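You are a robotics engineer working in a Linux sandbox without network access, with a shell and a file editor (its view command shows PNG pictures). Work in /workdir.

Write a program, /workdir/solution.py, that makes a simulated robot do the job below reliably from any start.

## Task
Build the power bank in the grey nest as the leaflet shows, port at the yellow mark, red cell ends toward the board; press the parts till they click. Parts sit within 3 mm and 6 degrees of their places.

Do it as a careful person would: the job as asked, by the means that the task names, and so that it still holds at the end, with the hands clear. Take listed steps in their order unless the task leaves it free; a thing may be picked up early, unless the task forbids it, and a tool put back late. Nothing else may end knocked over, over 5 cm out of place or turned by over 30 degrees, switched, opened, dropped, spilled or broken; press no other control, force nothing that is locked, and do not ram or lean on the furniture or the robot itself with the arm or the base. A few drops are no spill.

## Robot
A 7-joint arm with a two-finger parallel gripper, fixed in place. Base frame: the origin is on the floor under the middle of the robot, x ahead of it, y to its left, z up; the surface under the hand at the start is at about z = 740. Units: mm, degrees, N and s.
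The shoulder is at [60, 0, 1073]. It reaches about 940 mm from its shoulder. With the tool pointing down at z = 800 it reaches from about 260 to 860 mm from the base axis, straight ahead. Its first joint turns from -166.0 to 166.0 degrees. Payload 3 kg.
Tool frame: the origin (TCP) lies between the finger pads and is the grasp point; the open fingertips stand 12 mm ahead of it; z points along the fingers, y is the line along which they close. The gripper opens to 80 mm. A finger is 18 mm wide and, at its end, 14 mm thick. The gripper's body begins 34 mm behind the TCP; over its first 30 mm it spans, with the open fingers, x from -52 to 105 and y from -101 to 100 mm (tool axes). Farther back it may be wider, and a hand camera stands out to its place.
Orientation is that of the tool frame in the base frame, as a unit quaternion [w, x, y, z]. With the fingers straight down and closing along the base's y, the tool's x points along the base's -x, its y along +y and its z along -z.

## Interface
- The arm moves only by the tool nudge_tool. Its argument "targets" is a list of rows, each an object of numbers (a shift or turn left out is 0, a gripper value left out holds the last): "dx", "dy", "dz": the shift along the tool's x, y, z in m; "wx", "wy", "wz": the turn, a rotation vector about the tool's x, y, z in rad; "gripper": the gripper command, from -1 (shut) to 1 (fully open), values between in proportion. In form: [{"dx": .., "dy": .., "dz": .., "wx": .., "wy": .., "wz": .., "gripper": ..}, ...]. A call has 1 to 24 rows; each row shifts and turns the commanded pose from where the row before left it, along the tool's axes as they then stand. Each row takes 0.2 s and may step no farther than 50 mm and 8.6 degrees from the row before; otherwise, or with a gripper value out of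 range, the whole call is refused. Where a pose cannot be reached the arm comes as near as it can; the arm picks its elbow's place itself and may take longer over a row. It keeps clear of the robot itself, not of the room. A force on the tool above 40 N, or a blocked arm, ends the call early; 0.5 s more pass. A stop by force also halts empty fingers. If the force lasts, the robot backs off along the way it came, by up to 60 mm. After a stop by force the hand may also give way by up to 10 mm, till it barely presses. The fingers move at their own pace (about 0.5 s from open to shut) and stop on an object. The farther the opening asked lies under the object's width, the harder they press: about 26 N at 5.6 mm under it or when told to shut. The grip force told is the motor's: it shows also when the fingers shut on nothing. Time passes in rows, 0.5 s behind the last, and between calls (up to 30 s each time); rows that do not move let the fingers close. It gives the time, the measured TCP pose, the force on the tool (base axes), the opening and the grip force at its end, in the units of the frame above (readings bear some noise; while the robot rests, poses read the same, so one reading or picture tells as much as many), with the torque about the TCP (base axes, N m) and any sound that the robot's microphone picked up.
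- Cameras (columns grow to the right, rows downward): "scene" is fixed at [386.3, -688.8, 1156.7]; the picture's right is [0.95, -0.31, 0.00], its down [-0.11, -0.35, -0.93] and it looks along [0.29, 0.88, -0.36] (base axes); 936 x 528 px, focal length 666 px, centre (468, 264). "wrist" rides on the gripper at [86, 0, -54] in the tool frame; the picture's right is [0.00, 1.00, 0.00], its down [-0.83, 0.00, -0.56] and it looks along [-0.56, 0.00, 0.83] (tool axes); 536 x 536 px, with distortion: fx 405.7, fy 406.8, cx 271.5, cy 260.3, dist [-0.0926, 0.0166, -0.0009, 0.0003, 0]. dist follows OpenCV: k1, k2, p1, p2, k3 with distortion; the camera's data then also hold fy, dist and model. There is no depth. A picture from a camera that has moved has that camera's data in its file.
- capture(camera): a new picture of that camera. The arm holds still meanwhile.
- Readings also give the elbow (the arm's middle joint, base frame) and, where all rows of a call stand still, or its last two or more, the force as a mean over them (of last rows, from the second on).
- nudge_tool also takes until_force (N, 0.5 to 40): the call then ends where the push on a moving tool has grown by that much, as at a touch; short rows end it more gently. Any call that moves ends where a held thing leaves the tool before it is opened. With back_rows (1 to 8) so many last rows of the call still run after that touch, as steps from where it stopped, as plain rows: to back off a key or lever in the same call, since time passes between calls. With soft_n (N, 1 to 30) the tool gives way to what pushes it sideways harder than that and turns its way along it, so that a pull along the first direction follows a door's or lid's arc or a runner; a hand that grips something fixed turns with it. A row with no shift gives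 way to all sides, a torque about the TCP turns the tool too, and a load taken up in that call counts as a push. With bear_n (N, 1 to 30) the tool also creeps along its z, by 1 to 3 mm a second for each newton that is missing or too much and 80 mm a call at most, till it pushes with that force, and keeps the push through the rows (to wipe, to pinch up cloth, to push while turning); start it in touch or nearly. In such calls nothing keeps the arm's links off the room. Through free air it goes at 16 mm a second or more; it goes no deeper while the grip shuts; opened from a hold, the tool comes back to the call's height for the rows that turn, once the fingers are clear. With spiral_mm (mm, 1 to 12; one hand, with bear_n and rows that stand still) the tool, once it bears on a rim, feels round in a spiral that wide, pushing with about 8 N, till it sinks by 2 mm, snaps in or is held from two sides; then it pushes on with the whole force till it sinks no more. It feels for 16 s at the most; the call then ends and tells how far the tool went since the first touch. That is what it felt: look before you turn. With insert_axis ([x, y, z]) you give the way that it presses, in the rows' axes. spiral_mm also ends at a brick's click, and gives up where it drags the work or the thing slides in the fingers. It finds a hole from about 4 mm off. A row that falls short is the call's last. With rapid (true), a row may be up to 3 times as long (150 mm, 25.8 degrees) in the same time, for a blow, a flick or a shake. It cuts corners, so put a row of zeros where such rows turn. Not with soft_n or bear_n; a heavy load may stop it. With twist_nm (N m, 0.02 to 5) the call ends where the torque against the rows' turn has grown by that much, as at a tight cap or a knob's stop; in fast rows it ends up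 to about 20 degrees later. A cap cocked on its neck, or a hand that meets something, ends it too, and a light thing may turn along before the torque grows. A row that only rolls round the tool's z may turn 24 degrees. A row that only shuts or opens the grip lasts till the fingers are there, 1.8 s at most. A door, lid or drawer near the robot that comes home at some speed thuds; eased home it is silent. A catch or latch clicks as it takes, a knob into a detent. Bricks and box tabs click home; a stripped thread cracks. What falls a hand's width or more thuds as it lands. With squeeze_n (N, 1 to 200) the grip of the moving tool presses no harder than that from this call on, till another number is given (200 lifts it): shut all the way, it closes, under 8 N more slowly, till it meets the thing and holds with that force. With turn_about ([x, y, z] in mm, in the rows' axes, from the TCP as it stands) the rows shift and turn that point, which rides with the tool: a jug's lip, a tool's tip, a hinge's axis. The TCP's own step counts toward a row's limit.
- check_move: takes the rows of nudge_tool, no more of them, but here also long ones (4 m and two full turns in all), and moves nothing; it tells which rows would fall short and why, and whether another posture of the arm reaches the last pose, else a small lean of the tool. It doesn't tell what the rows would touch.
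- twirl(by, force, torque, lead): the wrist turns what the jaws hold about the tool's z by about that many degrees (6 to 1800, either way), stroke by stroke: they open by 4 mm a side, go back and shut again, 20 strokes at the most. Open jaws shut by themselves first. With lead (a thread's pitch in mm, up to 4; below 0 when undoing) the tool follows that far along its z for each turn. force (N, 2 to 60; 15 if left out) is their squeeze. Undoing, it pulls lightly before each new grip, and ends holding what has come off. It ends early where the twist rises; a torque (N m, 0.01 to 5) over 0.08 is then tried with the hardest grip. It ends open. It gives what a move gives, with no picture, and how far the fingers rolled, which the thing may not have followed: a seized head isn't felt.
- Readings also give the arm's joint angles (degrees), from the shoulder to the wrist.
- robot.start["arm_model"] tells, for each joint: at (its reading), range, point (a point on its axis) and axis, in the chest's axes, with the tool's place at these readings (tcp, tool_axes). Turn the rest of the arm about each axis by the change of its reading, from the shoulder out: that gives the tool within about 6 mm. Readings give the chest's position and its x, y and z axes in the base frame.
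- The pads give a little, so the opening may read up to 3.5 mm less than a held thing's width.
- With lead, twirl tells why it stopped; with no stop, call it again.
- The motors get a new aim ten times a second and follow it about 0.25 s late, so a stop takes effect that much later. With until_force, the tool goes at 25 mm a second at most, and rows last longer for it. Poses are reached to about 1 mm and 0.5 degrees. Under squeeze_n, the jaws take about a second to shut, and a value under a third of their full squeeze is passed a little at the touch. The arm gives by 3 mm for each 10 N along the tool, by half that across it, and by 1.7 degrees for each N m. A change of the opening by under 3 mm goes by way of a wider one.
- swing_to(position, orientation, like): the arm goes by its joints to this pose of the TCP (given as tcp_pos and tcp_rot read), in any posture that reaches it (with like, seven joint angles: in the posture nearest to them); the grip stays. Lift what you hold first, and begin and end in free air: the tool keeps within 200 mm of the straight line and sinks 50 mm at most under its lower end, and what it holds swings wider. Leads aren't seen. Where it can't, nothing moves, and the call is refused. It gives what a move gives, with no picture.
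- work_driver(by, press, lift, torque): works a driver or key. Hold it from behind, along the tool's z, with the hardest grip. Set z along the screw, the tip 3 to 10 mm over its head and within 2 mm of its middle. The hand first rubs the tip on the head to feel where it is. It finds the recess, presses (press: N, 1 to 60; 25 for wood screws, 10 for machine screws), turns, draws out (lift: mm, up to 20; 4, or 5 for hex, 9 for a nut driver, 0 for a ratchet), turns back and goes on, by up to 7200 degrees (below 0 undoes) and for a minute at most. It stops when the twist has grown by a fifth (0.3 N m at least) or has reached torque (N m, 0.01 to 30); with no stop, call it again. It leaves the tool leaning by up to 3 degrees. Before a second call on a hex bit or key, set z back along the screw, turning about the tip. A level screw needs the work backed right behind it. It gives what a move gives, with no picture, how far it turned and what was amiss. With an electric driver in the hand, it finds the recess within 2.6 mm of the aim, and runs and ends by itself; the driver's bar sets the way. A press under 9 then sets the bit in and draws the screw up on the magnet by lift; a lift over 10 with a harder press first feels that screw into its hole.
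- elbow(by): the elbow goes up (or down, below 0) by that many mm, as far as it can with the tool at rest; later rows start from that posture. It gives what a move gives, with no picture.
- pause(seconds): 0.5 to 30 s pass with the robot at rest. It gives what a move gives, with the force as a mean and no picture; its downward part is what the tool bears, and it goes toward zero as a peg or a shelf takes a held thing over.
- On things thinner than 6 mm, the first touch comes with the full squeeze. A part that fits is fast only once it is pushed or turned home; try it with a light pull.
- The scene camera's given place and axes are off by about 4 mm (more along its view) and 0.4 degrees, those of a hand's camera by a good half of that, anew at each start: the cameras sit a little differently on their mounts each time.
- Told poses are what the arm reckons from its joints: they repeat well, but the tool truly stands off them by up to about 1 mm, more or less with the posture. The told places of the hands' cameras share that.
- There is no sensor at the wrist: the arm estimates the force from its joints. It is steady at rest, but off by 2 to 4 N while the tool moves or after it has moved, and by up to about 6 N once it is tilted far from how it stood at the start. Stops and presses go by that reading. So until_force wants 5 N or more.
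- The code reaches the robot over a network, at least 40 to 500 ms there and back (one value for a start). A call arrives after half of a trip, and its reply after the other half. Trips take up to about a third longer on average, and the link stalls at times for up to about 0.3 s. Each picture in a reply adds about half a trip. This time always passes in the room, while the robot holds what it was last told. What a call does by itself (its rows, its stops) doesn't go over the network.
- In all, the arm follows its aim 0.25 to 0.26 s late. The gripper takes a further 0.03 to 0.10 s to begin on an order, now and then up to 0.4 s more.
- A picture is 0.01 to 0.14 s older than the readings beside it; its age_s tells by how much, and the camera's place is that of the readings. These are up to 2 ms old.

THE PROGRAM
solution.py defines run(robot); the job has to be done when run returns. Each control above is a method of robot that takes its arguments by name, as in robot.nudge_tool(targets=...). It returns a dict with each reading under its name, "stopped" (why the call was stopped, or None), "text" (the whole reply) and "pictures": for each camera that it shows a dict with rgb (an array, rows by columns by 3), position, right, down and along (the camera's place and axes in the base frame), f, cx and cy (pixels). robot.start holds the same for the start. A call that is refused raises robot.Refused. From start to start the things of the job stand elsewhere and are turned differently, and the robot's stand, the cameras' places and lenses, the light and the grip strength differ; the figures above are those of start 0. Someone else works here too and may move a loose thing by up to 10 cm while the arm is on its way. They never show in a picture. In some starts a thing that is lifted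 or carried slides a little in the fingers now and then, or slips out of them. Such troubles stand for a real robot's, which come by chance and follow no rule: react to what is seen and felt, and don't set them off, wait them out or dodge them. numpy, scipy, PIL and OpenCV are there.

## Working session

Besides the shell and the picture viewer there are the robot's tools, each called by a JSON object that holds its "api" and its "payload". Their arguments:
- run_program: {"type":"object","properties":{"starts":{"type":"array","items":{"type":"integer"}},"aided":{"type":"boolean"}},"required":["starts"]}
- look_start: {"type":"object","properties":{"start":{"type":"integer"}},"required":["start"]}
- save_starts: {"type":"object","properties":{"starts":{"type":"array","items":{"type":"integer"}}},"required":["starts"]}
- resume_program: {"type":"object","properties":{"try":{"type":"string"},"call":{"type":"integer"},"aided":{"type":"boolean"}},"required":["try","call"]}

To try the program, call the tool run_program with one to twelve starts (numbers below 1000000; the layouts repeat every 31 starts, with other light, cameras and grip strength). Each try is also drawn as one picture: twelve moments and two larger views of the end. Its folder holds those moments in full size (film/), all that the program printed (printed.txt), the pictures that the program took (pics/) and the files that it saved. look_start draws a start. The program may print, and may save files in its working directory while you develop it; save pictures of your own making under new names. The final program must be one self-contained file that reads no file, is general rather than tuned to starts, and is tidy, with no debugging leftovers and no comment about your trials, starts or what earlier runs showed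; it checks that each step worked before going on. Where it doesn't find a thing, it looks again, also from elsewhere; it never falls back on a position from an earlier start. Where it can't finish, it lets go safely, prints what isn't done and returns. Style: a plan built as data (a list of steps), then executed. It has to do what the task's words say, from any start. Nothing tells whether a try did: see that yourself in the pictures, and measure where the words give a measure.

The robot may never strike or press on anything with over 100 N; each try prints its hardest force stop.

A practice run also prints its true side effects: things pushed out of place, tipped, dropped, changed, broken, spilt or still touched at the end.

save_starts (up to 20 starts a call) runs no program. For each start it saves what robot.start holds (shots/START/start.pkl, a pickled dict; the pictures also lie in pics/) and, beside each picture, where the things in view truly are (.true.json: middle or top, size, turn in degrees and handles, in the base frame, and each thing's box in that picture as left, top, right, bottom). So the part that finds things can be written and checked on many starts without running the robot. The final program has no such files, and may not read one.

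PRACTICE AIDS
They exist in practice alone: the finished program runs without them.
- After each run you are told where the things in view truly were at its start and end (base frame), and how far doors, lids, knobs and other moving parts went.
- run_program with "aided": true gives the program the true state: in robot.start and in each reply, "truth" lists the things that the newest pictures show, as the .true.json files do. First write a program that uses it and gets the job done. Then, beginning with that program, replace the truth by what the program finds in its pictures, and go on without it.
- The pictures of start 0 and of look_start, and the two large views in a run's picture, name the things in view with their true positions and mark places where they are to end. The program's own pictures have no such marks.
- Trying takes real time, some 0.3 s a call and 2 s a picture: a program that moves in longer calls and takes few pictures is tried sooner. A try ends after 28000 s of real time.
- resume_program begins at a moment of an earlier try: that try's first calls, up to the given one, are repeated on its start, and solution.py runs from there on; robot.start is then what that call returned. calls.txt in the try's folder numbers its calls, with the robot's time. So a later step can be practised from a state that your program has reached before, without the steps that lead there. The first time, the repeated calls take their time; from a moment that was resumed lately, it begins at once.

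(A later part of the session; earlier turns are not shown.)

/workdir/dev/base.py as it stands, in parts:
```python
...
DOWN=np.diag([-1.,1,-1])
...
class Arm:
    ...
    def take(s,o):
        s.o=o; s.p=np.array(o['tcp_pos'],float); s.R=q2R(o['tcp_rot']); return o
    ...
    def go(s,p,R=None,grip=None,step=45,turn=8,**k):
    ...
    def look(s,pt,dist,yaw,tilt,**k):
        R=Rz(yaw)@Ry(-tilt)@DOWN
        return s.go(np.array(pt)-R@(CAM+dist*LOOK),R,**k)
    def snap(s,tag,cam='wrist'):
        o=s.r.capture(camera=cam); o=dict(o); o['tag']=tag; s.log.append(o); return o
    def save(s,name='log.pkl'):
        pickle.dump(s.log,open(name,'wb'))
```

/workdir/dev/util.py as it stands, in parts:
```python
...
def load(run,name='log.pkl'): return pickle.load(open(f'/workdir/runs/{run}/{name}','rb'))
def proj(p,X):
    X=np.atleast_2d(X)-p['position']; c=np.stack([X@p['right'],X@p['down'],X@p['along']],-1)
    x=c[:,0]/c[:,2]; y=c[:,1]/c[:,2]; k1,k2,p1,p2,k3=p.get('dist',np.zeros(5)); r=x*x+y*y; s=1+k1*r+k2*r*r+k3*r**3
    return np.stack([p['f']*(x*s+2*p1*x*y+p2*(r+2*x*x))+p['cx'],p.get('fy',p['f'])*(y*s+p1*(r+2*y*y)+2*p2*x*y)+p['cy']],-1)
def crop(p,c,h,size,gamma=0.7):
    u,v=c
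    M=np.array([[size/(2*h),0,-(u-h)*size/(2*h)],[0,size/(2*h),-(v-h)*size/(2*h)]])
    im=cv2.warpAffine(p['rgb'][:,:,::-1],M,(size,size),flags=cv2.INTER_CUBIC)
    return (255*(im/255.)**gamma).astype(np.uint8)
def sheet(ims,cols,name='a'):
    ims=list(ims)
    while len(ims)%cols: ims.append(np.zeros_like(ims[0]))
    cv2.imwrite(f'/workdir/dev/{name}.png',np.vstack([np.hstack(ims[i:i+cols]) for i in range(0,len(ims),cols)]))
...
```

View /workdir/dev/a.png

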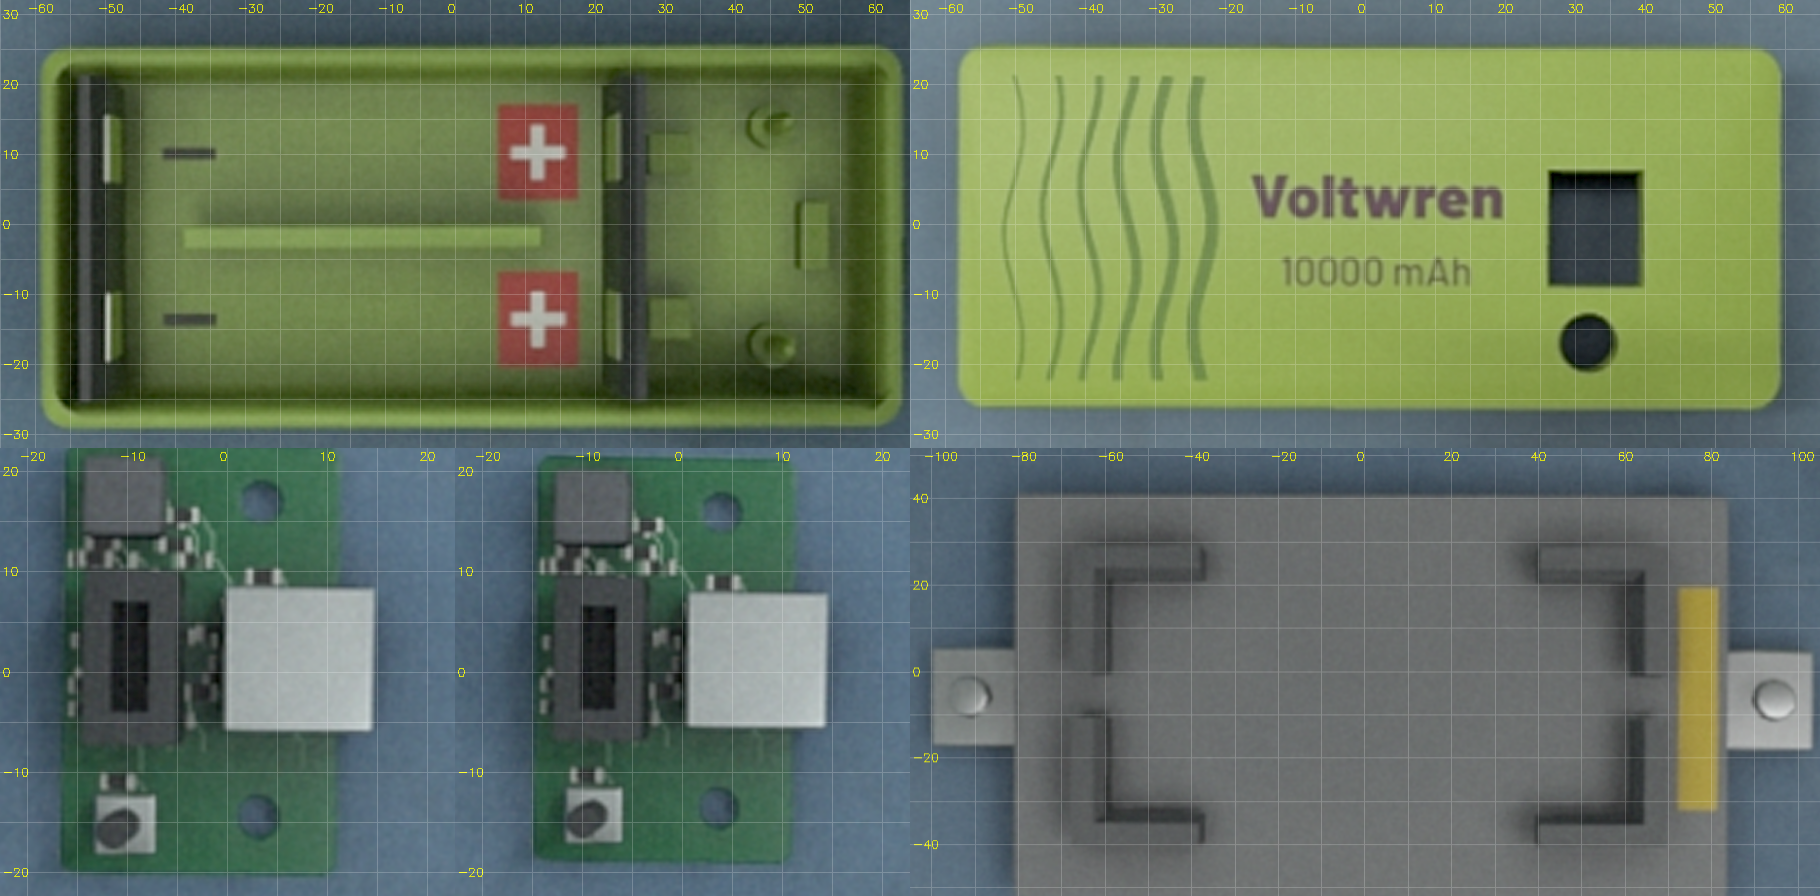

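```bash
cd /workdir/dev; cat > p1_geom.py <<'E'
import cv2
import numpy as np
from scipy.spatial import ConvexHull
from scipy.spatial.transform import Rotation

# ---------------------------------------------------------------- poses (4 x 4, mm and degrees)

X, Y, Z = np.eye(3)


def pose(position=(0, 0, 0), rotation=None):
    T = np.eye(4)
    T[:3, 3] = position
    if rotation is not None:
        T[:3, :3] = rotation
    return T


def shift(x=0.0, y=0.0, z=0.0):
    return pose((x, y, z))


def turn(axis, degrees):
    return pose(rotation=Rotation.from_rotvec(np.radians(degrees) * np.asarray(axis, float)).as_matrix())


def inv(T):
    return pose(-T[:3, :3].T @ T[:3, 3], T[:3, :3].T)


def apply(T, points):
    return np.asarray(points, float) @ T[:3, :3].T + T[:3, 3]


def twist(vector):
    """The pose of six numbers: a shift and a rotation vector."""
    return pose(vector[:3], Rotation.from_rotvec(np.radians(vector[3:])).as_matrix())


def untwist(T):
    return np.r_[T[:3, 3], np.degrees(Rotation.from_matrix(T[:3, :3]).as_rotvec())]


def heading(T):
    return np.degrees(np.arctan2(T[1, 0], T[0, 0]))


def wrap(degrees):
    return (degrees + 180) % 360 - 180


def unit(v):
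    return v / (np.linalg.norm(v, axis=-1, keepdims=True) + 1e-12)


# ---------------------------------------------------------------- shapes made of convex bodies

def layer(x0, x1, y0, y1, z, radius=0.0, steps=3):
    """Corners of a level rectangle, rounded by radius."""
    points = []
    for k, (x, y) in enumerate([(x1 - radius, y1 - radius), (x0 + radius, y1 - radius),
                                (x0 + radius, y0 + radius), (x1 - radius, y0 + radius)]):
        for a in np.pi / 2 * (k + np.linspace(0, 1, steps + 1 if radius else 1)):
            points.append((x + radius * np.cos(a), y + radius * np.sin(a), z))
    return np.array(points)


def box(x0, x1, y0, y1, z0, z1, radius=0.0):
    return np.vstack([layer(x0, x1, y0, y1, z, radius) for z in (z0, z1)])


def lathe(x, y, profile, sides=20):
    """Corners of an upright round body; profile lists (radius, z)."""
    a = np.arange(sides) * 2 * np.pi / sides
    return np.vstack([np.c_[x + r * np.cos(a), y + r * np.sin(a), np.full(sides, z)] for r, z in profile])


class Convex:
    def __init__(self, corners, colour):
        hull = ConvexHull(corners)
        self.corners, self.colour = corners, np.array(colour, float)
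        _, first = np.unique(hull.equations.round(5), axis=0, return_index=True)
        self.planes = hull.equations[first]
        self.edges = [np.delete(face, k) for i, face in enumerate(hull.simplices)
                      for k, j in enumerate(hull.neighbors[i])
                      if i < j and hull.equations[i, :3] @ hull.equations[j, :3] < 0.99999]
        self.centre = (corners.min(0) + corners.max(0)) / 2
        self.radius = np.linalg.norm(corners - self.centre, axis=1).max()

    def span(self, origin, rays):
        """Where rays enter and leave the body, and the normals of those faces."""
        slope = rays @ self.planes[:, :3].T
        t = -(self.planes[:, :3] @ origin + self.planes[:, 3]) / np.where(slope == 0, 1e-12, slope)
        near, far = np.where(slope < 0, t, -1e9), np.where(slope < 0, 1e9, t)
        return near.max(1), far.min(1), self.planes[near.argmax(1), :3], self.planes[far.argmin(1), :3]


class Shape:
    """Convex bodies, each given as (corners, colour, pocket, ...) with pockets as (corners, colour)."""

    def __init__(self, bodies):
        self.bodies = [(Convex(*b[:2]), [Convex(*p) for p in b[2:]]) for b in bodies]
        pieces = [c for body, pockets in self.bodies for c in (body, *pockets)]
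        starts = np.cumsum([0] + [len(c.corners) for c in pieces])
        self.corners = np.vstack([c.corners for c in pieces])
        self.edges = np.vstack([np.array(c.edges) + s for c, s in zip(pieces, starts)])
        self.low, self.high = self.corners.min(0), self.corners.max(0)
        self.centre = (self.low + self.high) / 2

    def trace(self, origin, rays):
        """Depth, colour and normal of what rays meet first."""
        depth, colour, normal = np.full(len(rays), np.inf), np.zeros_like(rays), np.zeros_like(rays)
        directions = unit(rays)
        for body, pockets in self.bodies:
            offset = body.centre - origin
            i = np.flatnonzero(offset @ offset - (directions @ offset) ** 2 < body.radius ** 2)
            if not len(i):
                continue
            t, out, n, _ = body.span(origin, rays[i])
            c = np.tile(body.colour, (len(i), 1))
            for pocket in pockets:
                t0, t1, _, wall = pocket.span(origin, rays[i])
                through = (t0 < t + 1e-3) & (t < t1)
                t[through], n[through], c[through] = t1[through] + 1e-3, -wall[through], pocket.colour
            hit = (t < out) & (t > 0) & (t < depth[i])
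            depth[i[hit]], colour[i[hit]], normal[i[hit]] = t[hit], c[hit], n[hit]
        return depth, colour, normal

    def edge_points(self, spacing):
        """Points along all edges, as pairs of corner numbers and the share of the way between them."""
        length = np.linalg.norm(np.diff(self.corners[self.edges], axis=1)[:, 0], axis=1)
        ends = np.cumsum(length)
        at = np.arange(spacing / 2, ends[-1], spacing)
        k = np.searchsorted(ends, at)
        return self.edges[k], 1 - (ends[k] - at) / length[k]
E
cat > p3_view.py <<'E'
# ---------------------------------------------------------------- pictures

TABLE_Z = 740.0
TABLE_COLOUR = np.array([65.0, 88.0, 108.0])
CHROMA = np.eye(3) - 0.8 / 3


class View:
    """A picture without lens distortion, balanced so that the table has its usual colour."""

    def __init__(self, picture):
        rgb = picture["rgb"]
        self.f = picture["f"]
        self.size = np.array(rgb.shape[1::-1]) + 40
        self.middle = self.size / 2
        lens = np.array([[self.f, 0, picture["cx"]], [0, picture.get("fy", self.f), picture["cy"]], [0, 0, 1]])
        ideal = np.array([[self.f, 0, self.middle[0]], [0, self.f, self.middle[1]], [0, 0, 1]])
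        u, v = cv2.initUndistortRectifyMap(lens, np.array(picture.get("dist", np.zeros(5))), None, ideal,
                                           tuple(map(int, self.size)), cv2.CV_32FC1)
        self.valid = (u > 1) & (v > 1) & (u < rgb.shape[1] - 2) & (v < rgb.shape[0] - 2)
        image = cv2.remap(rgb.astype(np.float32), u, v, cv2.INTER_CUBIC, borderMode=cv2.BORDER_REPLICATE)
        r, g, b = cv2.blur(image, (5, 5))[::4, ::4].reshape(-1, 3).T
        table = (b > 1.25 * r) & (g > 1.12 * r) & (b > 1.03 * g) & (b > 35)
        if table.sum() > 300:
            image *= (TABLE_COLOUR / [np.median(c[table]) for c in (r, g, b)]).astype(np.float32)
        self.image = cv2.GaussianBlur(np.maximum(image, 0), (0, 0), 0.6)
        axes = Rotation.from_matrix(np.c_[picture["right"], picture["down"], picture["along"]]).as_matrix()
        self.told = pose(picture["position"], axes)
        self.camera = self.told
        self.hand = []

    def project(self, points):
        p = apply(inv(self.camera), points)
        return self.f * p[..., :2] / np.maximum(p[..., 2:], 1e-3) + self.middle

    def rays(self, pixels):
        return np.c_[(pixels - self.middle) / self.f, np.ones(len(pixels))] @ self.camera[:3, :3].T

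    def on_level(self, pixels, z):
        rays = self.rays(np.atleast_2d(pixels))
        return self.camera[:3, 3] + rays * ((z - self.camera[2, 3]) / np.minimum(rays[:, 2:], -1e-3))

    def inside(self, pixels):
        p = np.clip(np.round(pixels), 0, self.size - 1).astype(int)
        return self.valid[p[..., 1], p[..., 0]]

    def sample(self, pixels):
        p = pixels.astype(np.float32)
        return cv2.remap(self.image, p[..., 0], p[..., 1], cv2.INTER_LINEAR, borderMode=cv2.BORDER_REPLICATE)

    def render(self, scene, pixels):
        """Depth, expected colour and number of the (shape, pose) in scene seen at pixels; the hand comes last."""
        rays = self.rays(pixels)
        depth, owner = np.full(len(rays), 1e6), np.full(len(rays), -1)
        colour = np.tile(TABLE_COLOUR, (len(rays), 1))
        for k, (shape, T) in enumerate(list(scene) + self.hand):
            d, c, n = shape.trace(apply(inv(T), self.camera[:3, 3]), rays @ T[:3, :3])
            hit = d < depth
            light = 0.55 + 0.45 * np.maximum(n[hit] @ T[2, :3], 0)
            depth[hit], colour[hit], owner[hit] = d[hit], c[hit] * light[:, None], k
        return depth, colour, owner


class Outline:
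    """The edges of a shape that stand out in a view, with the step in colour expected across each."""

    def __init__(self, view, shape, T, others=(), clearance=2.0):
        distance = np.linalg.norm(apply(T, shape.centre) - view.camera[:3, 3])
        pairs, share = shape.edge_points(2.5 * distance / view.f)
        a, b = shape.corners[pairs[:, 0]], shape.corners[pairs[:, 1]]
        points = a + share[:, None] * (b - a)
        world = apply(T, points)
        pixels = view.project(world)
        along = view.project(apply(T, points + 0.05 * unit(b - a))) - pixels
        normals = unit(along)[:, ::-1] * [1, -1]
        depth = apply(inv(view.camera), world)[:, 2]
        i = np.flatnonzero(view.inside(pixels) & (depth > 20))
        scene = [(shape, T), *others]

        def sides(offset):
            both = np.vstack([pixels[i] - offset * normals[i], pixels[i] + offset * normals[i]])
            return [x.reshape(2, len(i), *x.shape[1:]) for x in view.render(scene, both)]

        d, c, owner = sides(0.08)
        step = (c[1] - c[0]) @ CHROMA
        keep = ((np.abs(d - depth[i]) < 1.5) & (owner == 0)).any(0) & (np.linalg.norm(step, axis=1) > 7)
        i, c, step = i[keep], c[:, keep], step[keep]
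        _, wide, _ = sides(clearance)
        keep = np.linalg.norm((wide - c) @ CHROMA, axis=2).max(0) < 0.5 * np.linalg.norm(step, axis=1)
        i = i[keep]
        self.view, self.step = view, step[keep]
        self.points, self.normals, self.pairs, self.share = points[i], normals[i], pairs[i], share[i]

    def search(self, T, reach):
        """Finds each edge within reach pixels of where the pose T puts it."""
        pixels = self.view.project(apply(T, self.points))
        offsets = np.arange(-reach - 1.5, reach + 1.51, 0.5)
        across = pixels[:, None] + offsets[None, :, None] * self.normals[:, None]
        side = self.normals[:, None, ::-1] * [1, -1]
        profile = sum(self.view.sample(across + k * side) for k in (-1, 0, 1)) / 3
        change = (profile[:, 4:] - profile[:, :-4]) @ CHROMA
        size = np.linalg.norm(self.step, axis=1)
        slope = np.einsum("nkc,nc->nk", change, self.step / size[:, None])
        likeness = slope / (np.linalg.norm(change, axis=2) + 1e-6)
        mid = slope[:, 1:-1]
        peak = (mid >= slope[:, :-2]) & (mid > slope[:, 2:]) & (likeness[:, 1:-1] > 0.6)
        strength = np.minimum(mid / size[:, None], 0.6)
        merit = np.where(peak, strength * (1 - 0.5 * (offsets[3:-3] / reach) ** 2), 0)
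        n, k = np.arange(len(pixels)), merit.argmax(1)
        left, top, right = slope[n, k], slope[n, k + 1], slope[n, k + 2]
        found = offsets[k + 3] + 0.25 * np.clip((right - left) / (2 * top - left - right + 1e-6), -1, 1)
        self.targets = pixels + found[:, None] * self.normals
        seen = (merit[n, k] > 0.1) & (top > 2.5) & self.view.inside(self.targets)
        self.weights = seen * np.clip(top / 15, 0.3, 1)

    def errors(self, T):
        return ((self.view.project(apply(T, self.points)) - self.targets) * self.normals).sum(1)
E
cat > models_dev.py <<'E'
from p1_geom import *
exec(open('/workdir/dev/p3_view.py').read())
GREEN=(118,145,50); INNER=(85,110,38); BLACK=(38,38,38); VOID=(12,12,12); GREY=(95,95,95); DARK=(72,72,72); YELLOW=(175,140,35); RED=(135,42,38); WHITE=(175,175,165)
PURPLE=(72,52,120); PCB=(32,78,48); STEEL=(140,142,140); ORANGE=(180,100,48); BLUE=(75,130,180)
def nest(p):
    B=[(box(-p['L'],p['L'],-p['W'],p['W'],0,p['H']),GREY),(box(p['y0'],p['y1'],-p['yw'],p['yw'],p['H']-1,p['H']+0.05),YELLOW)]
    H=p['H']; top=p['top']
    for sx in(1,-1):
        for sy in(1,-1):
            m=np.array([sx,sy,1])
            B.append((m*np.vstack([box(p['bx'],p['ox'],p['iy'],p['oy'],H-1,p['kn']),layer(p['bx'],p['ox'],p['iy']+p['ch'],p['oy'],top)]),DARK))
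            B.append((m*np.vstack([box(p['ix'],p['ox'],p['by'],p['oy'],H-1,p['kn']),layer(p['ix']+p['ch'],p['ox'],p['by'],p['oy'],top)]),DARK))
    return B
NEST=dict(L=80,W=46,H=10,y0=70,y1=78.5,yw=25.5,top=19,bx=38,ox=66.5,iy=27,oy=33,kn=15,ch=2,ix=60.5,by=4.5)
def lower(p):
    L,W,H,f=p['L'],p['W'],p['H'],p['f']; l,w=p['l'],p['w']; c=p['c']; cb=p['cb']
    B=[(np.vstack([layer(-L+cb,L-cb,-W+cb,W-cb,0,3),box(-L,L,-W,W,cb,H-c,p['r']),layer(-L+c,L-c,-W+c,W-c,H,p['r']-c)]),GREEN,(box(-l,l,-w,w,f,H,2.5),INNER))]
    B.append((box(p['d0'],p['d1'],-p['dw'],p['dw'],f,p['dh']),BLACK))
    B.append((box(p['e0'],p['e1'],-p['dw'],p['dw'],f,p['dh']),BLACK))
    B.append((box(p['r0'],p['r1'],-p['rw'],p['rw'],f,p['rh']),GREEN))
    for s in(1,-1):
        y=s*p['cy']; x=p['px']
        B.append((box(x-p['pa'],x+p['pa'],y-p['pb'],y+p['pb'],f-1,f+0.05),RED))
        B.append((box(x-p['pl'],x+p['pl'],y-p['pw'],y+p['pw'],f-1,f+0.1),WHITE))
        B.append((box(x-p['pw'],x+p['pw'],y-p['pl'],y+p['pl'],f-1,f+0.1),WHITE))
        B.append((box(p['m0'],p['m1'],y-p['mw'],y+p['mw'],f-1,f+0.05),BLACK))
    return B
LOWER=dict(L=60,W=26.5,H=14,f=2,l=57,w=23.5,c=0.7,cb=1.5,r=5,d0=21.5,d1=24.5,e0=-53,e1=-50,dw=22.5,dh=18,r0=-39,r1=10,rw=1.2,rh=10,cy=11.8,px=10,pa=5.7,pb=6.7,pl=4,pw=1,m0=-43.5,m1=-36,mw=.8)
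def upper(p):
    L,W,H,c=p['L'],p['W'],p['H'],p['c']
    return [(np.vstack([box(-L,L,-W,W,p['z0'],H-c,p['r']),layer(-L+c,L-c,-W+c,W-c,H,p['r']-c)]),GREEN,(box(p['w0'],p['w1'],-p['ww'],p['ww'],2,H),VOID),(lathe(p['hx'],p['hy'],[(p['hr'],2),(p['hr'],H)]),VOID))]
UPPER=dict(L=60,W=26.5,H=18,c=1.0,z0=0.5,r=5,w0=25.5,w1=39,ww=8.3,hx=31.5,hy=-16.5,hr=4.1)
def board(p):
    t=p['t']
    return [(box(p['x0'],p['x1'],-p['W'],p['W'],0,t,1),PCB,*[(lathe(p['hx'],s*p['hy'],[(p['hr'],-.01),(p['hr'],t)],12),PCB) for s in(1,-1)]),
      (box(p['p0'],p['p1'],-p['pw'],p['pw'],t,p['ph']),STEEL),
      (box(p['s0'],p['s1'],-p['sw'],p['sw'],t,p['sh']),BLACK,(box(p['l0'],p['l1'],-p['lw'],p['lw'],3,p['sh']),VOID)),
      (box(p['bx']-p['bw'],p['bx']+p['bw'],p['by']-p['bw'],p['by']+p['bw'],t,p['bh']),STEEL),
      (lathe(p['bx'],p['by'],[(p['br'],p['bh']),(p['br'],p['bt'])],8),BLACK),
      (box(p['ix']-p['iw'],p['ix']+p['iw'],p['iy']-p['iw'],p['iy']+p['iw'],t,p['ih']),(60,60,62))]
BOARD=dict(t=1.6,x0=-15.5,x1=11.5,W=22,hx=4.5,hy=15.8,hr=2.2,p0=1.5,p1=15.5,pw=7,ph=10,s0=-13,s1=-3.5,sw=8.3,sh=9.5,l0=-10,l1=-6.4,lw=5.4,bx=-9,by=-16.5,bw=3,bh=5,br=1.6,bt=14,ix=-9,iy=16.5,iw=4,ih=5.5)
def display(p):
    H=p['H']
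    return [(box(-p['a'],p['a'],-p['b'],p['b'],p['z0'],H),WHITE),(box(-p['sa'],p['sa'],-p['sb'],p['sb'],H-1,H+.05),BLACK),
       *[(box(-p['ba'],p['ba'],k*p['pitch']-p['bb'],k*p['pitch']+p['bb'],H-1,H+.1),BLUE) for k in(-1.5,-.5,.5,1.5)],(box(-p['ta'],p['ta'],-p['tb'],p['tb'],0,p['z0']),(100,90,30))]
DISPLAY=dict(a=8,b=10,z0=6,H=14,sa=6.3,sb=7.9,ba=4,bb=1.4,pitch=3.45,ta=1.5,tb=5)
def button(p):
    return [(lathe(0,0,[(p['R'],p['z0']),(p['R'],p['z1']),(p['R1'],p['H'])],24),ORANGE),(lathe(0,0,[(p['r'],0),(p['r'],p['z0'])],16),(130,70,32))]
BUTTON=dict(R=6.5,z0=9,z1=13,R1=5.5,H=14,r=3.9)
def cell(p):
    R=p['R']; c=p['c']; L=p['L']; T=turn(Y,90)
    return [(apply(T,lathe(0,0,[(R-c,-L),(R,-L+c),(R,p['b'])],32)),PURPLE),(apply(T,lathe(0,0,[(R,p['b']),(R,p['L1']-c),(R-c,p['L1'])],32)),RED),(apply(T,lathe(0,0,[(p['e'],-L-.05),(p['e'],-L+1)],16)),(110,115,115))]
CELL=dict(R=10.5,c=0.8,L=35,L1=34.5,b=24,e=8.3)
E
cat > ba.py <<'E'
from models_dev import *
from util import load,sheet
from scipy.optimize import least_squares
def corners(B): return np.vstack([c for b in B for c in (b[0],*[q[0] for q in b[2:]])])
def draw(o,T,size=440,half=None):
    v=o.view; px=v.project(apply(T,o.points)); c=(px.min(0)+px.max(0))/2; h=half or (px.max(0)-px.min(0)).max()/2+10; s=size/2/h
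    im=cv2.warpAffine(v.image[:,:,::-1],np.array([[s,0,-(c[0]-h)*s],[0,s,-(c[1]-h)*s]]),(size,size),flags=cv2.INTER_CUBIC)
    im=(255*(np.clip(im,0,255)/255)**.7).astype(np.uint8); e=o.errors(T)
    for p,w,ee in zip(px,o.weights,e):
        cv2.circle(im,tuple(int(x) for x in (p-c+h)*s*16),14,(0,0,255) if w==0 else (0,255,255) if abs(ee)<.7 else (255,0,255),-1,cv2.LINE_AA,4)
    return im
def bundle(items,fixed=(),reaches=(10,7,5,3,2.5,2,2),he0=np.zeros(6),he_sig=(3,3,3,.4,.4,.4),psig=1.5,vs=(.25,.06)):
    """items: (fn, params, T, views)"""
    he=he0.copy(); items=[[f,dict(p),T,vs_,dict(p)] for f,p,T,vs_ in items]
    views=list({id(v):v for it in items for v in it[3]}.values()); dv={id(v):np.zeros(6) for v in views}
    for n,reach in enumerate(reaches):
        for v in views: v.camera=v.told@twist(he+dv[id(v)])
        O=[]
        for f,p,T,vv,_ in items:
            sh=Shape(f(p)); O.append([Outline(v,sh,T) for v in vv]); O[-1]=[o for o in O[-1] if len(o.points)]
            for o in O[-1]: o.search(T,reach)
        keys=[[k for k in it[1] if k not in fixed] if n>=2 else [] for it in items]
        nv=6*len(views) if n>=2 else 0
        def unpack(x):
            i=6+nv; out=[]
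            for it,ks in zip(items,keys):
                T=it[2]@shift(x[i],x[i+1])@turn(Z,x[i+2]); i+=3; p=dict(it[1]); p.update(zip(ks,x[i:i+len(ks)])); i+=len(ks); out.append((p,T))
            return out
        def res(x,raw=False):
            for j,v in enumerate(views): v.camera=v.told@twist(x[:6]+(x[6+6*j:12+6*j] if nv else 0))
            r=[]; pr=[(x[:6]-he0)/he_sig,x[6:6+nv]/np.tile([vs[0]]*3+[vs[1]]*3,nv//6)]
            for it,ks,(p,T),oo in zip(items,keys,unpack(x),O):
                V=corners(it[0](p))
                for o in oo:
                    o.points=V[o.pairs[:,0]]*(1-o.share[:,None])+V[o.pairs[:,1]]*o.share[:,None]
                    e=o.errors(T); s=reach/4
                    r.append(e[o.weights>0] if raw else o.weights*np.sign(e)*s*np.sqrt(np.log1p((e/s)**2)))
                pr.append(np.array([(p[k]-it[4][k])/psig for k in ks]))
            return np.concatenate(r) if raw else np.concatenate(r+pr)
        x0=np.concatenate([he]+([dv[id(v)] for v in views] if nv else [])+[np.r_[0,0,0,[it[1][k] for k in ks]] for it,ks in zip(items,keys)])
        x=least_squares(res,x0,max_nfev=6,diff_step=None).x; e=res(x,True); he=x[:6]
        if nv:
            for j,v in enumerate(views): dv[id(v)]=x[6+6*j:12+6*j]
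        for it,(p,T) in zip(items,unpack(x)): it[1],it[2]=p,T
    print('he',he.round(2),'mad px',np.median(abs(e)).round(3),'per view sd',np.std(list(dv.values()),0).round(2))
    for it in items: print(it[0].__name__,it[2][:3,3].round(2),heading(it[2]).round(2),{k:round(float(v),2) for k,v in it[1].items()})
    return items,O,he
def views(run,tag): return [View(o['pictures']['wrist']) for o in load(run) if o['tag']==tag]
def at(x,y,yaw,z=0): return shift(x,y,740+z)@turn(Z,yaw)
E
cat > t1.py <<'E'
from ba import *
it,O,he=bundle([(lower,LOWER,at(590,22,-22),views('006_start18','lower shell')),(cell,CELL,at(642,228,20,10.5),views('006_start18','battery cell'))],fixed=('L1',))
ims=[draw(O[0][k],it[0][2]) for k in(1,3,4,9)]+[draw(O[1][k],it[1][2]) for k in(0,3)]
it,O,he=bundle([(board,BOARD,at(578,23,-138),views('005_start1','circuit board')),(nest,NEST,at(690,195,-90),views('005_start1','nest'))],fixed=('x0',),reaches=(14,10,7,5,3,2,2))
ims+=[draw(O[0][k],it[0][2]) for k in(0,5,7)]+[draw(O[1][k],it[1][2]) for k in(0,1,4)]
sheet(ims,4)
E
time python3 t1.py
```

```text
he [ 1.73 -1.09 -4.13  0.03 -0.13 -0.02] mad px 0.177 per view sd [0.08 0.19 0.13 0.03 0.01 0.01]
lower [590.48  21.54 740.  ] -21.85 {'L': 58.56, 'W': 25.62, 'H': 13.32, 'f': 2.0, 'l': 57.0, 'w': 23.5, 'c': -0.42, 'cb': 1.51, 'r': 3.36, 'd0': 20.68, 'd1': 22.98, 'e0': -52.77, 'e1': -50.35, 'dw': 21.74, 'dh': 17.71, 'r0': -39.0, 'r1': 10.0, 'rw': 1.2, 'rh': 10.0, 'cy': 11.8, 'px': 10.0, 'pa': 5.7, 'pb': 6.7, 'pl': 4.0, 'pw': 1.0, 'm0': -43.5, 'm1': -36.0, 'mw': 0.8}
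cell [641.21 227.06 750.5 ] 19.41 {'R': 10.15, 'c': 0.79, 'L': 33.62, 'L1': 34.5, 'b': 22.37, 'e': 7.93}
he [ 1.02 -1.76  0.33  0.25 -0.04 -0.2 ] mad px 0.184 per view sd [0.12 0.15 0.14 0.03 0.02 0.01]
board [577.58  22.13 740.  ] -138.49 {'t': 1.23, 'x0': -15.5, 'x1': 11.89, 'W': 21.55, 'hx': 4.09, 'hy': 15.73, 'hr': 2.08, 'p0': 1.22, 'p1': 15.27, 'pw': 6.84, 'ph': 9.01, 's0': -12.1, 's1': -3.36, 'sw': 8.28, 'sh': 9.24, 'l0': -9.4, 'l1': -5.96, 'lw': 5.18, 'bx': -8.69, 'by': -16.2, 'bw': 2.94, 'bh': 4.47, 'br': 1.54, 'bt': 12.06, 'ix': -9.18, 'iy': 15.7, 'iw': 3.76, 'ih': 5.53}
nest [679.36 188.99 740.  ] -90.0 {'L': 82.76, 'W': 47.15, 'H': 9.37, 'y0': 71.12, 'y1': 80.17, 'yw': 25.82, 'top': 17.63, 'bx': 38.11, 'ox': 66.75, 'iy': 26.79, 'oy': 33.73, 'kn': 14.93, 'ch': 1.88, 'ix': 59.86, 'by': 5.04}
real	0m49.706s
user	1m6.048s
sys	0m0.710s
```

View /workdir/dev/a.png

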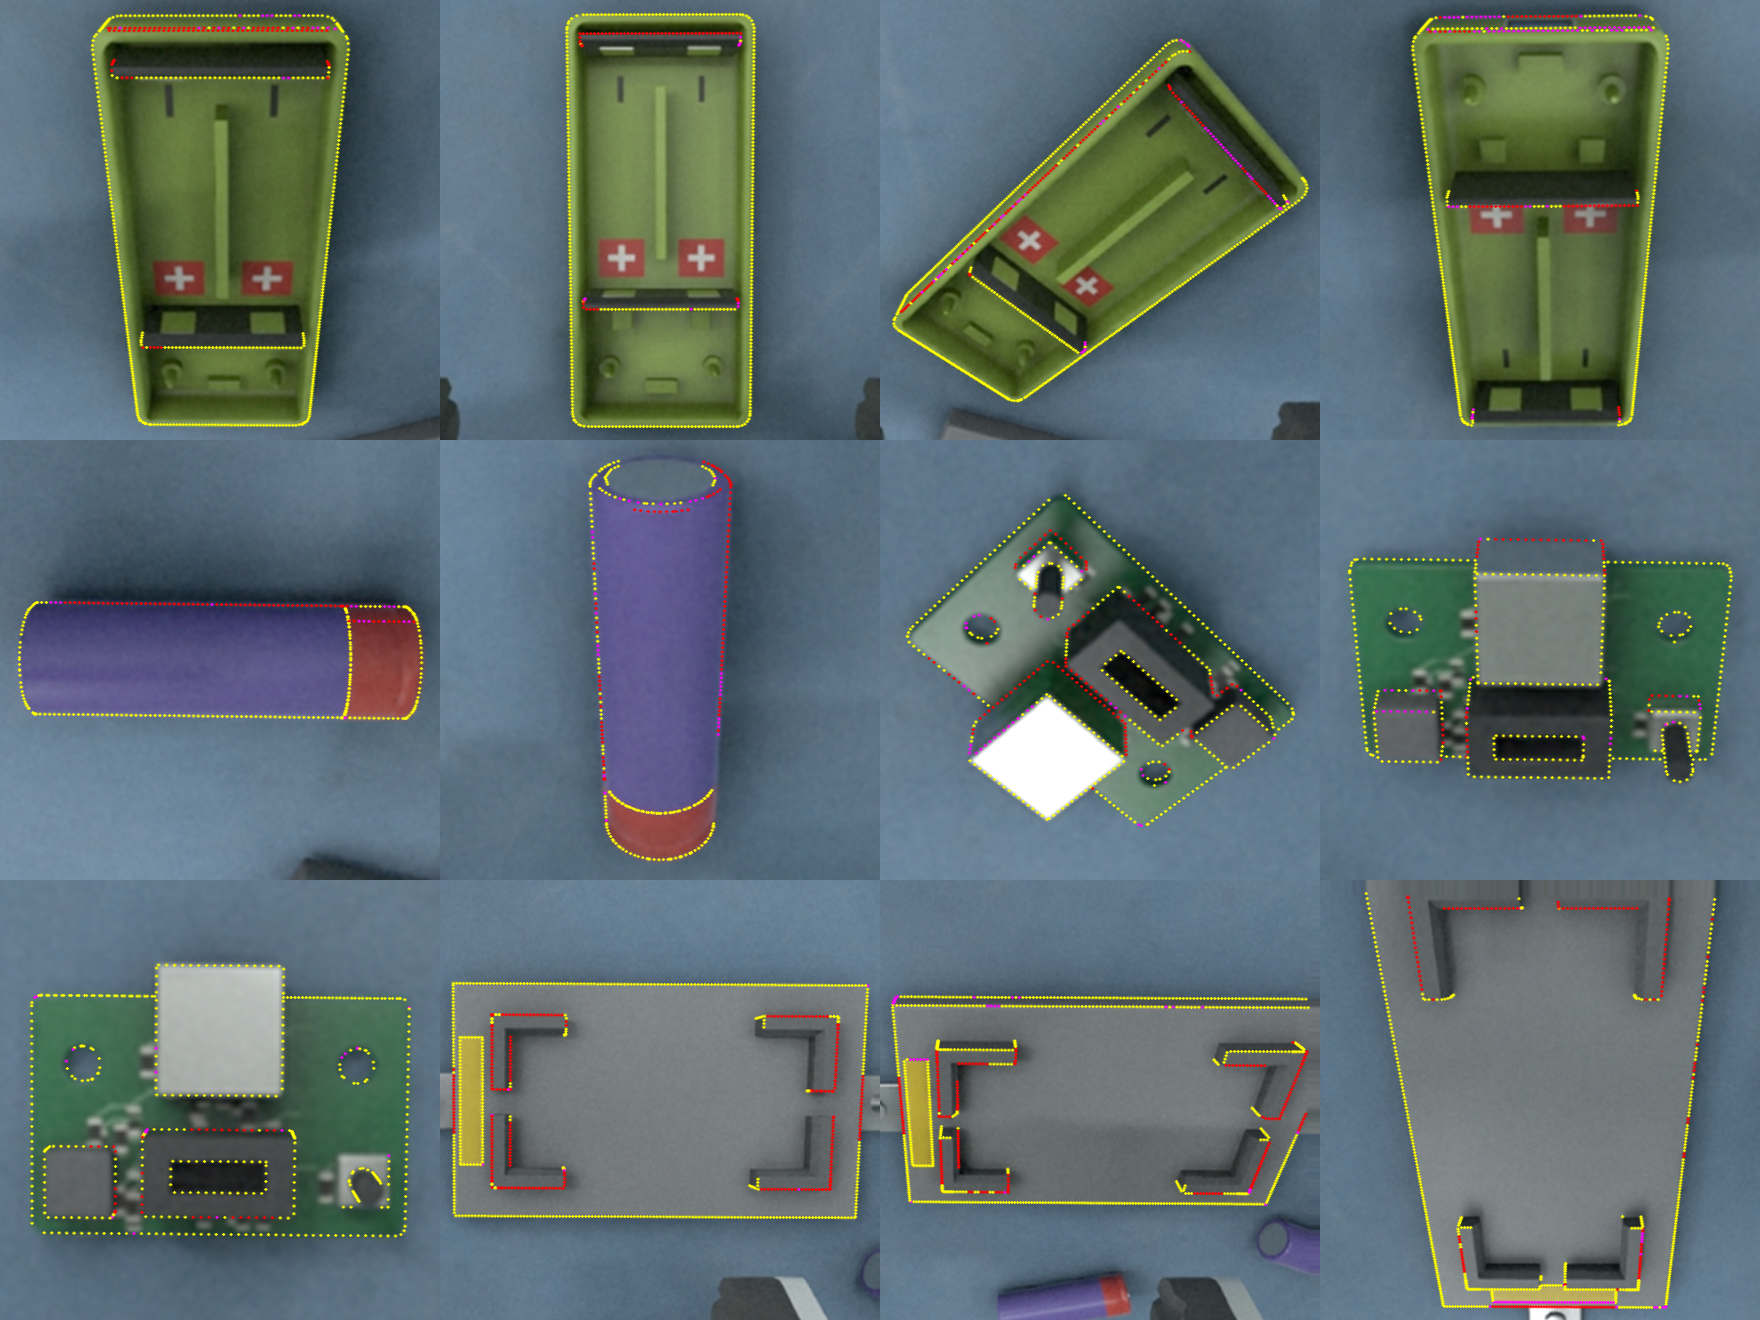

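```bash
cd /workdir/dev; export OMP_NUM_THREADS=1 OPENBLAS_NUM_THREADS=1; cat > t1.py <<'E'
from ba import *
LOWER.update(c=0.4,r=4,d0=21.3,d1=23.6,e0=-53.8,e1=-51.4,dw=22.3,H=13.5)
it,O,he=bundle([(lower,LOWER,at(590.4,21.5,-22),views('006_start18','lower shell')),(cell,CELL,at(641.5,227.3,19.4,10.5),views('006_start18','battery cell'))],fixed=('L1','c','L','cb'),reaches=(8,5,3,3,2,2))
ims=[draw(O[0][k],it[0][2]) for k in(1,3,4,9)]
sheet(ims,4,'a')
E
cat > t2.py <<'E'
from ba import *
v=views('005_start13','lower shell')
it,O,he=bundle([(upper,UPPER,at(589,-156,90),views('005_start13','upper shell')),(display,DISPLAY,at(547,-33,146),views('005_start13','display module')),(button,BUTTON,at(479,-26,0),views('005_start13','push button'))],fixed=('z0_',),reaches=(10,6,4,3,2,2))
ims=[draw(O[0][k],it[0][2],300) for k in(0,3)]+[draw(O[1][k],it[1][2],300) for k in(0,1)]+[draw(O[2][k],it[2][2],300) for k in(0,1)]
sheet(ims,6,'b')
E
python3 t1.py & python3 t2.py; wait; python3 -c "
import cv2,numpy as np
a=cv2.imread('a.png');b=cv2.imread('b.png');cv2.imwrite('a.png',np.vstack([a,cv2.resize(b,(1760,293))]))"
```

```text
he [ 0.4  -1.4  -4.64 -0.27 -0.03  0.04] mad px 0.164 per view sd [0.13 0.21 0.15 0.04 0.02 0.01]
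upper [ 589.06 -155.07  740.  ] 89.78 {'L': 60.33, 'W': 26.47, 'H': 18.75, 'c': 0.63, 'z0': 4.66, 'r': 3.14, 'w0': 26.15, 'w1': 39.92, 'ww': 8.42, 'hx': 32.07, 'hy': -16.77, 'hr': 4.22}
display [546.77 -31.3  740.  ] 145.62 {'a': 8.17, 'b': 10.18, 'z0': 6.11, 'H': 14.01, 'sa': 6.59, 'sb': 8.11, 'ba': 4.08, 'bb': 1.26, 'pitch': 3.58, 'ta': 1.3, 'tb': 5.07}
button [478.39 -24.45 740.  ] 0.88 {'R': 6.42, 'z0': 8.39, 'z1': 13.29, 'R1': 6.68, 'H': 12.74, 'r': 3.71}
he [ 1.77 -1.23 -6.86  0.03 -0.13 -0.01] mad px 0.215 per view sd [0.08 0.2  0.15 0.04 0.01 0.01]
lower [590.42  21.54 740.  ] -21.86 {'L': 60.0, 'W': 26.45, 'H': 13.54, 'f': 2.83, 'l': 57.55, 'w': 23.98, 'c': 0.4, 'cb': 1.5, 'r': 4.01, 'd0': 20.31, 'd1': 23.55, 'e0': -54.28, 'e1': -50.62, 'dw': 22.05, 'dh': 17.11, 'r0': -40.03, 'r1': 9.91, 'rw': 1.47, 'rh': 13.13, 'cy': 12.33, 'px': 10.74, 'pa': 5.96, 'pb': 7.08, 'pl': 4.02, 'pw': 1.02, 'm0': -44.79, 'm1': -36.94, 'mw': 0.92}
cell [641.84 227.28 750.5 ] 19.4 {'R': 10.34, 'c': 0.8, 'L': 35.0, 'L1': 34.5, 'b': 22.12, 'e': 8.08}
```

View /workdir/dev/a.png

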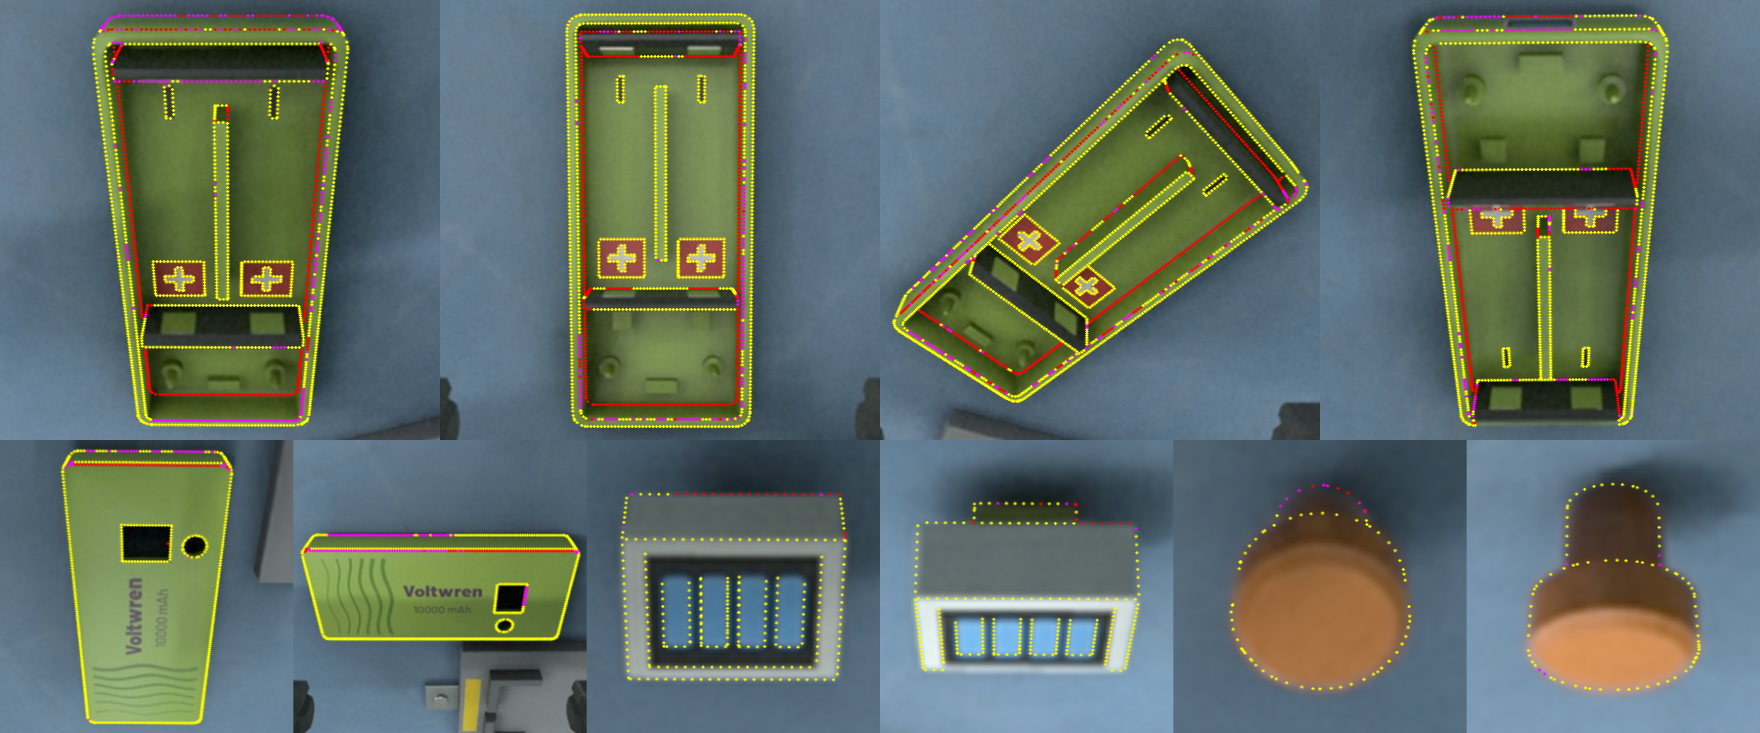

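```bash
cd /workdir/dev; python3 - <<'E'
from util import *
L=load('006_start18'); F=[o['pictures']['wrist'] for o in L if o['tag']=='fingers']
ims=[crop(F[0],(100,440),95,450,.55),crop(F[2],(190,440),95,450,.55),crop(F[5],(271,440),95,450,.55),crop(F[6],(271,440),95,450,.55)]
sheet(ims,4)
d=pickle.load(open('../shots/3/start.pkl','rb')); p=d['pictures']['scene']; a=crop(p,proj(p,np.array(d['tcp_pos'])+[0,0,50])[0],120,450,.8)
ims=[a]
for s in (5,8,6):
    d=pickle.load(open(f'../shots/{s}/start.pkl','rb')); p=d['pictures']['scene']; ims.append(crop(p,proj(p,np.array(d['tcp_pos'])+[0,0,50])[0],130,450,.8))
a=cv2.imread('a.png'); cv2.imwrite('a.png',np.vstack([a,np.hstack(ims)]))
E
```

```text
(no output)
```

View /workdir/dev/a.png

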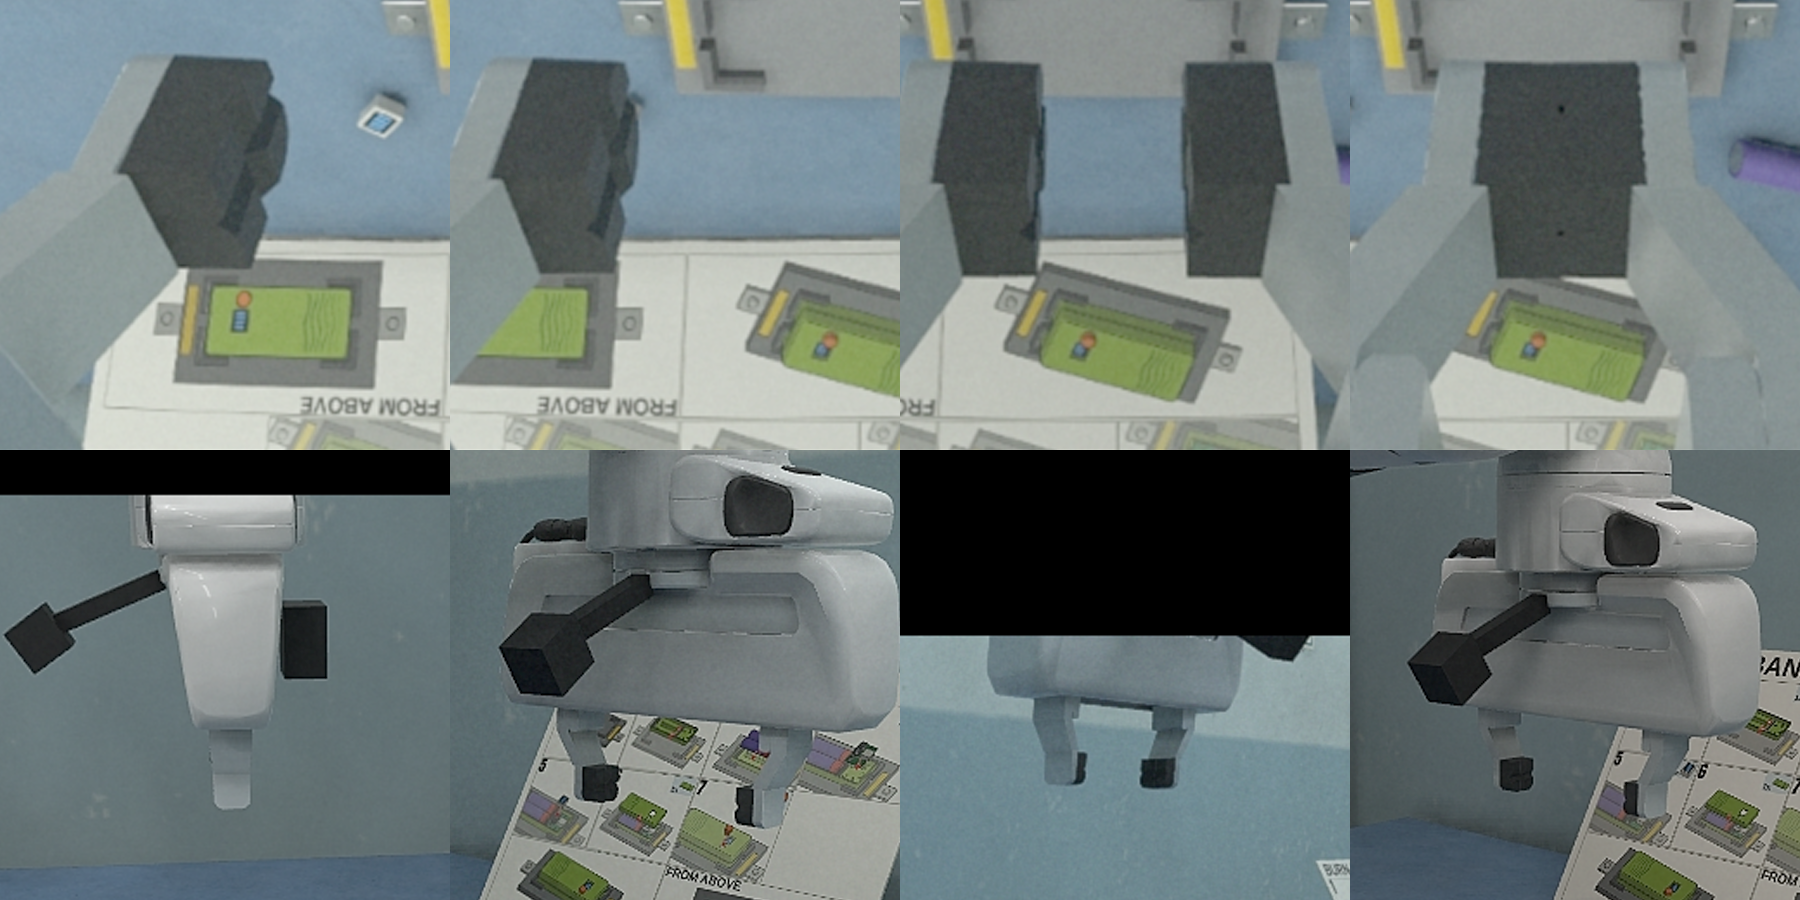

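```bash
cd /workdir; sed -i "s/o=dict(o); o\['tag'\]=tag;/o=dict(o); o['tag']=tag; o['last']={k:v for k,v in s.o.items() if k!='pictures'};/" dev/base.py; cat dev/base.py > solution.py; cat >> solution.py <<'E'
def run(robot):
    a=Arm(robot)
    c=np.array([690,-40,750]) if robot.start['tcp_pos'][0]<400 else np.array([680,189,750])
    a.go([480,100,1000],DOWN)
    for y,t,d in [(0,0,330),(0,-30,210),(0,0,200),(0,20,200),(-45,0,200),(-90,0,190),(-90,0,280),(-30,0,200),(45,0,200),(90,0,190),(90,0,280),(135,-10,200),(170,-10,200),(90,0,200)]:
        o=a.look(c,d,y,t); s=a.snap('nest'); p=s['pictures']['wrist']
        o2=robot.pause(seconds=0.5)
        print(y,t,np.round(a.R.T@(p['position']-a.p),2),np.round(a.R.T@p['along'],4),np.round(np.array(o2['tcp_pos'])-a.p,2))
    a.go([480,100,1000],DOWN)
    for g in (1,0.5,0,-0.5,-1):
        o=a.take(robot.nudge_tool(targets=[dict(gripper=g)])); a.snap('fingers'); 
    p0=a.p.copy()
    for i in range(4):
        o=a.take(robot.nudge_tool(targets=[dict(dx=0.0)])); print(np.round(a.p-p0,2))
    for d in (0.0002,0.0002,0.0002,0.0005,0.001,-0.001,0.005,-0.005,0.02,-0.02,0.05,-0.05):
        o=a.take(robot.nudge_tool(targets=[dict(dy=d)])); print(d,np.round(a.p-p0,2))
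    a.save()
E
```

```text
(no output)
```

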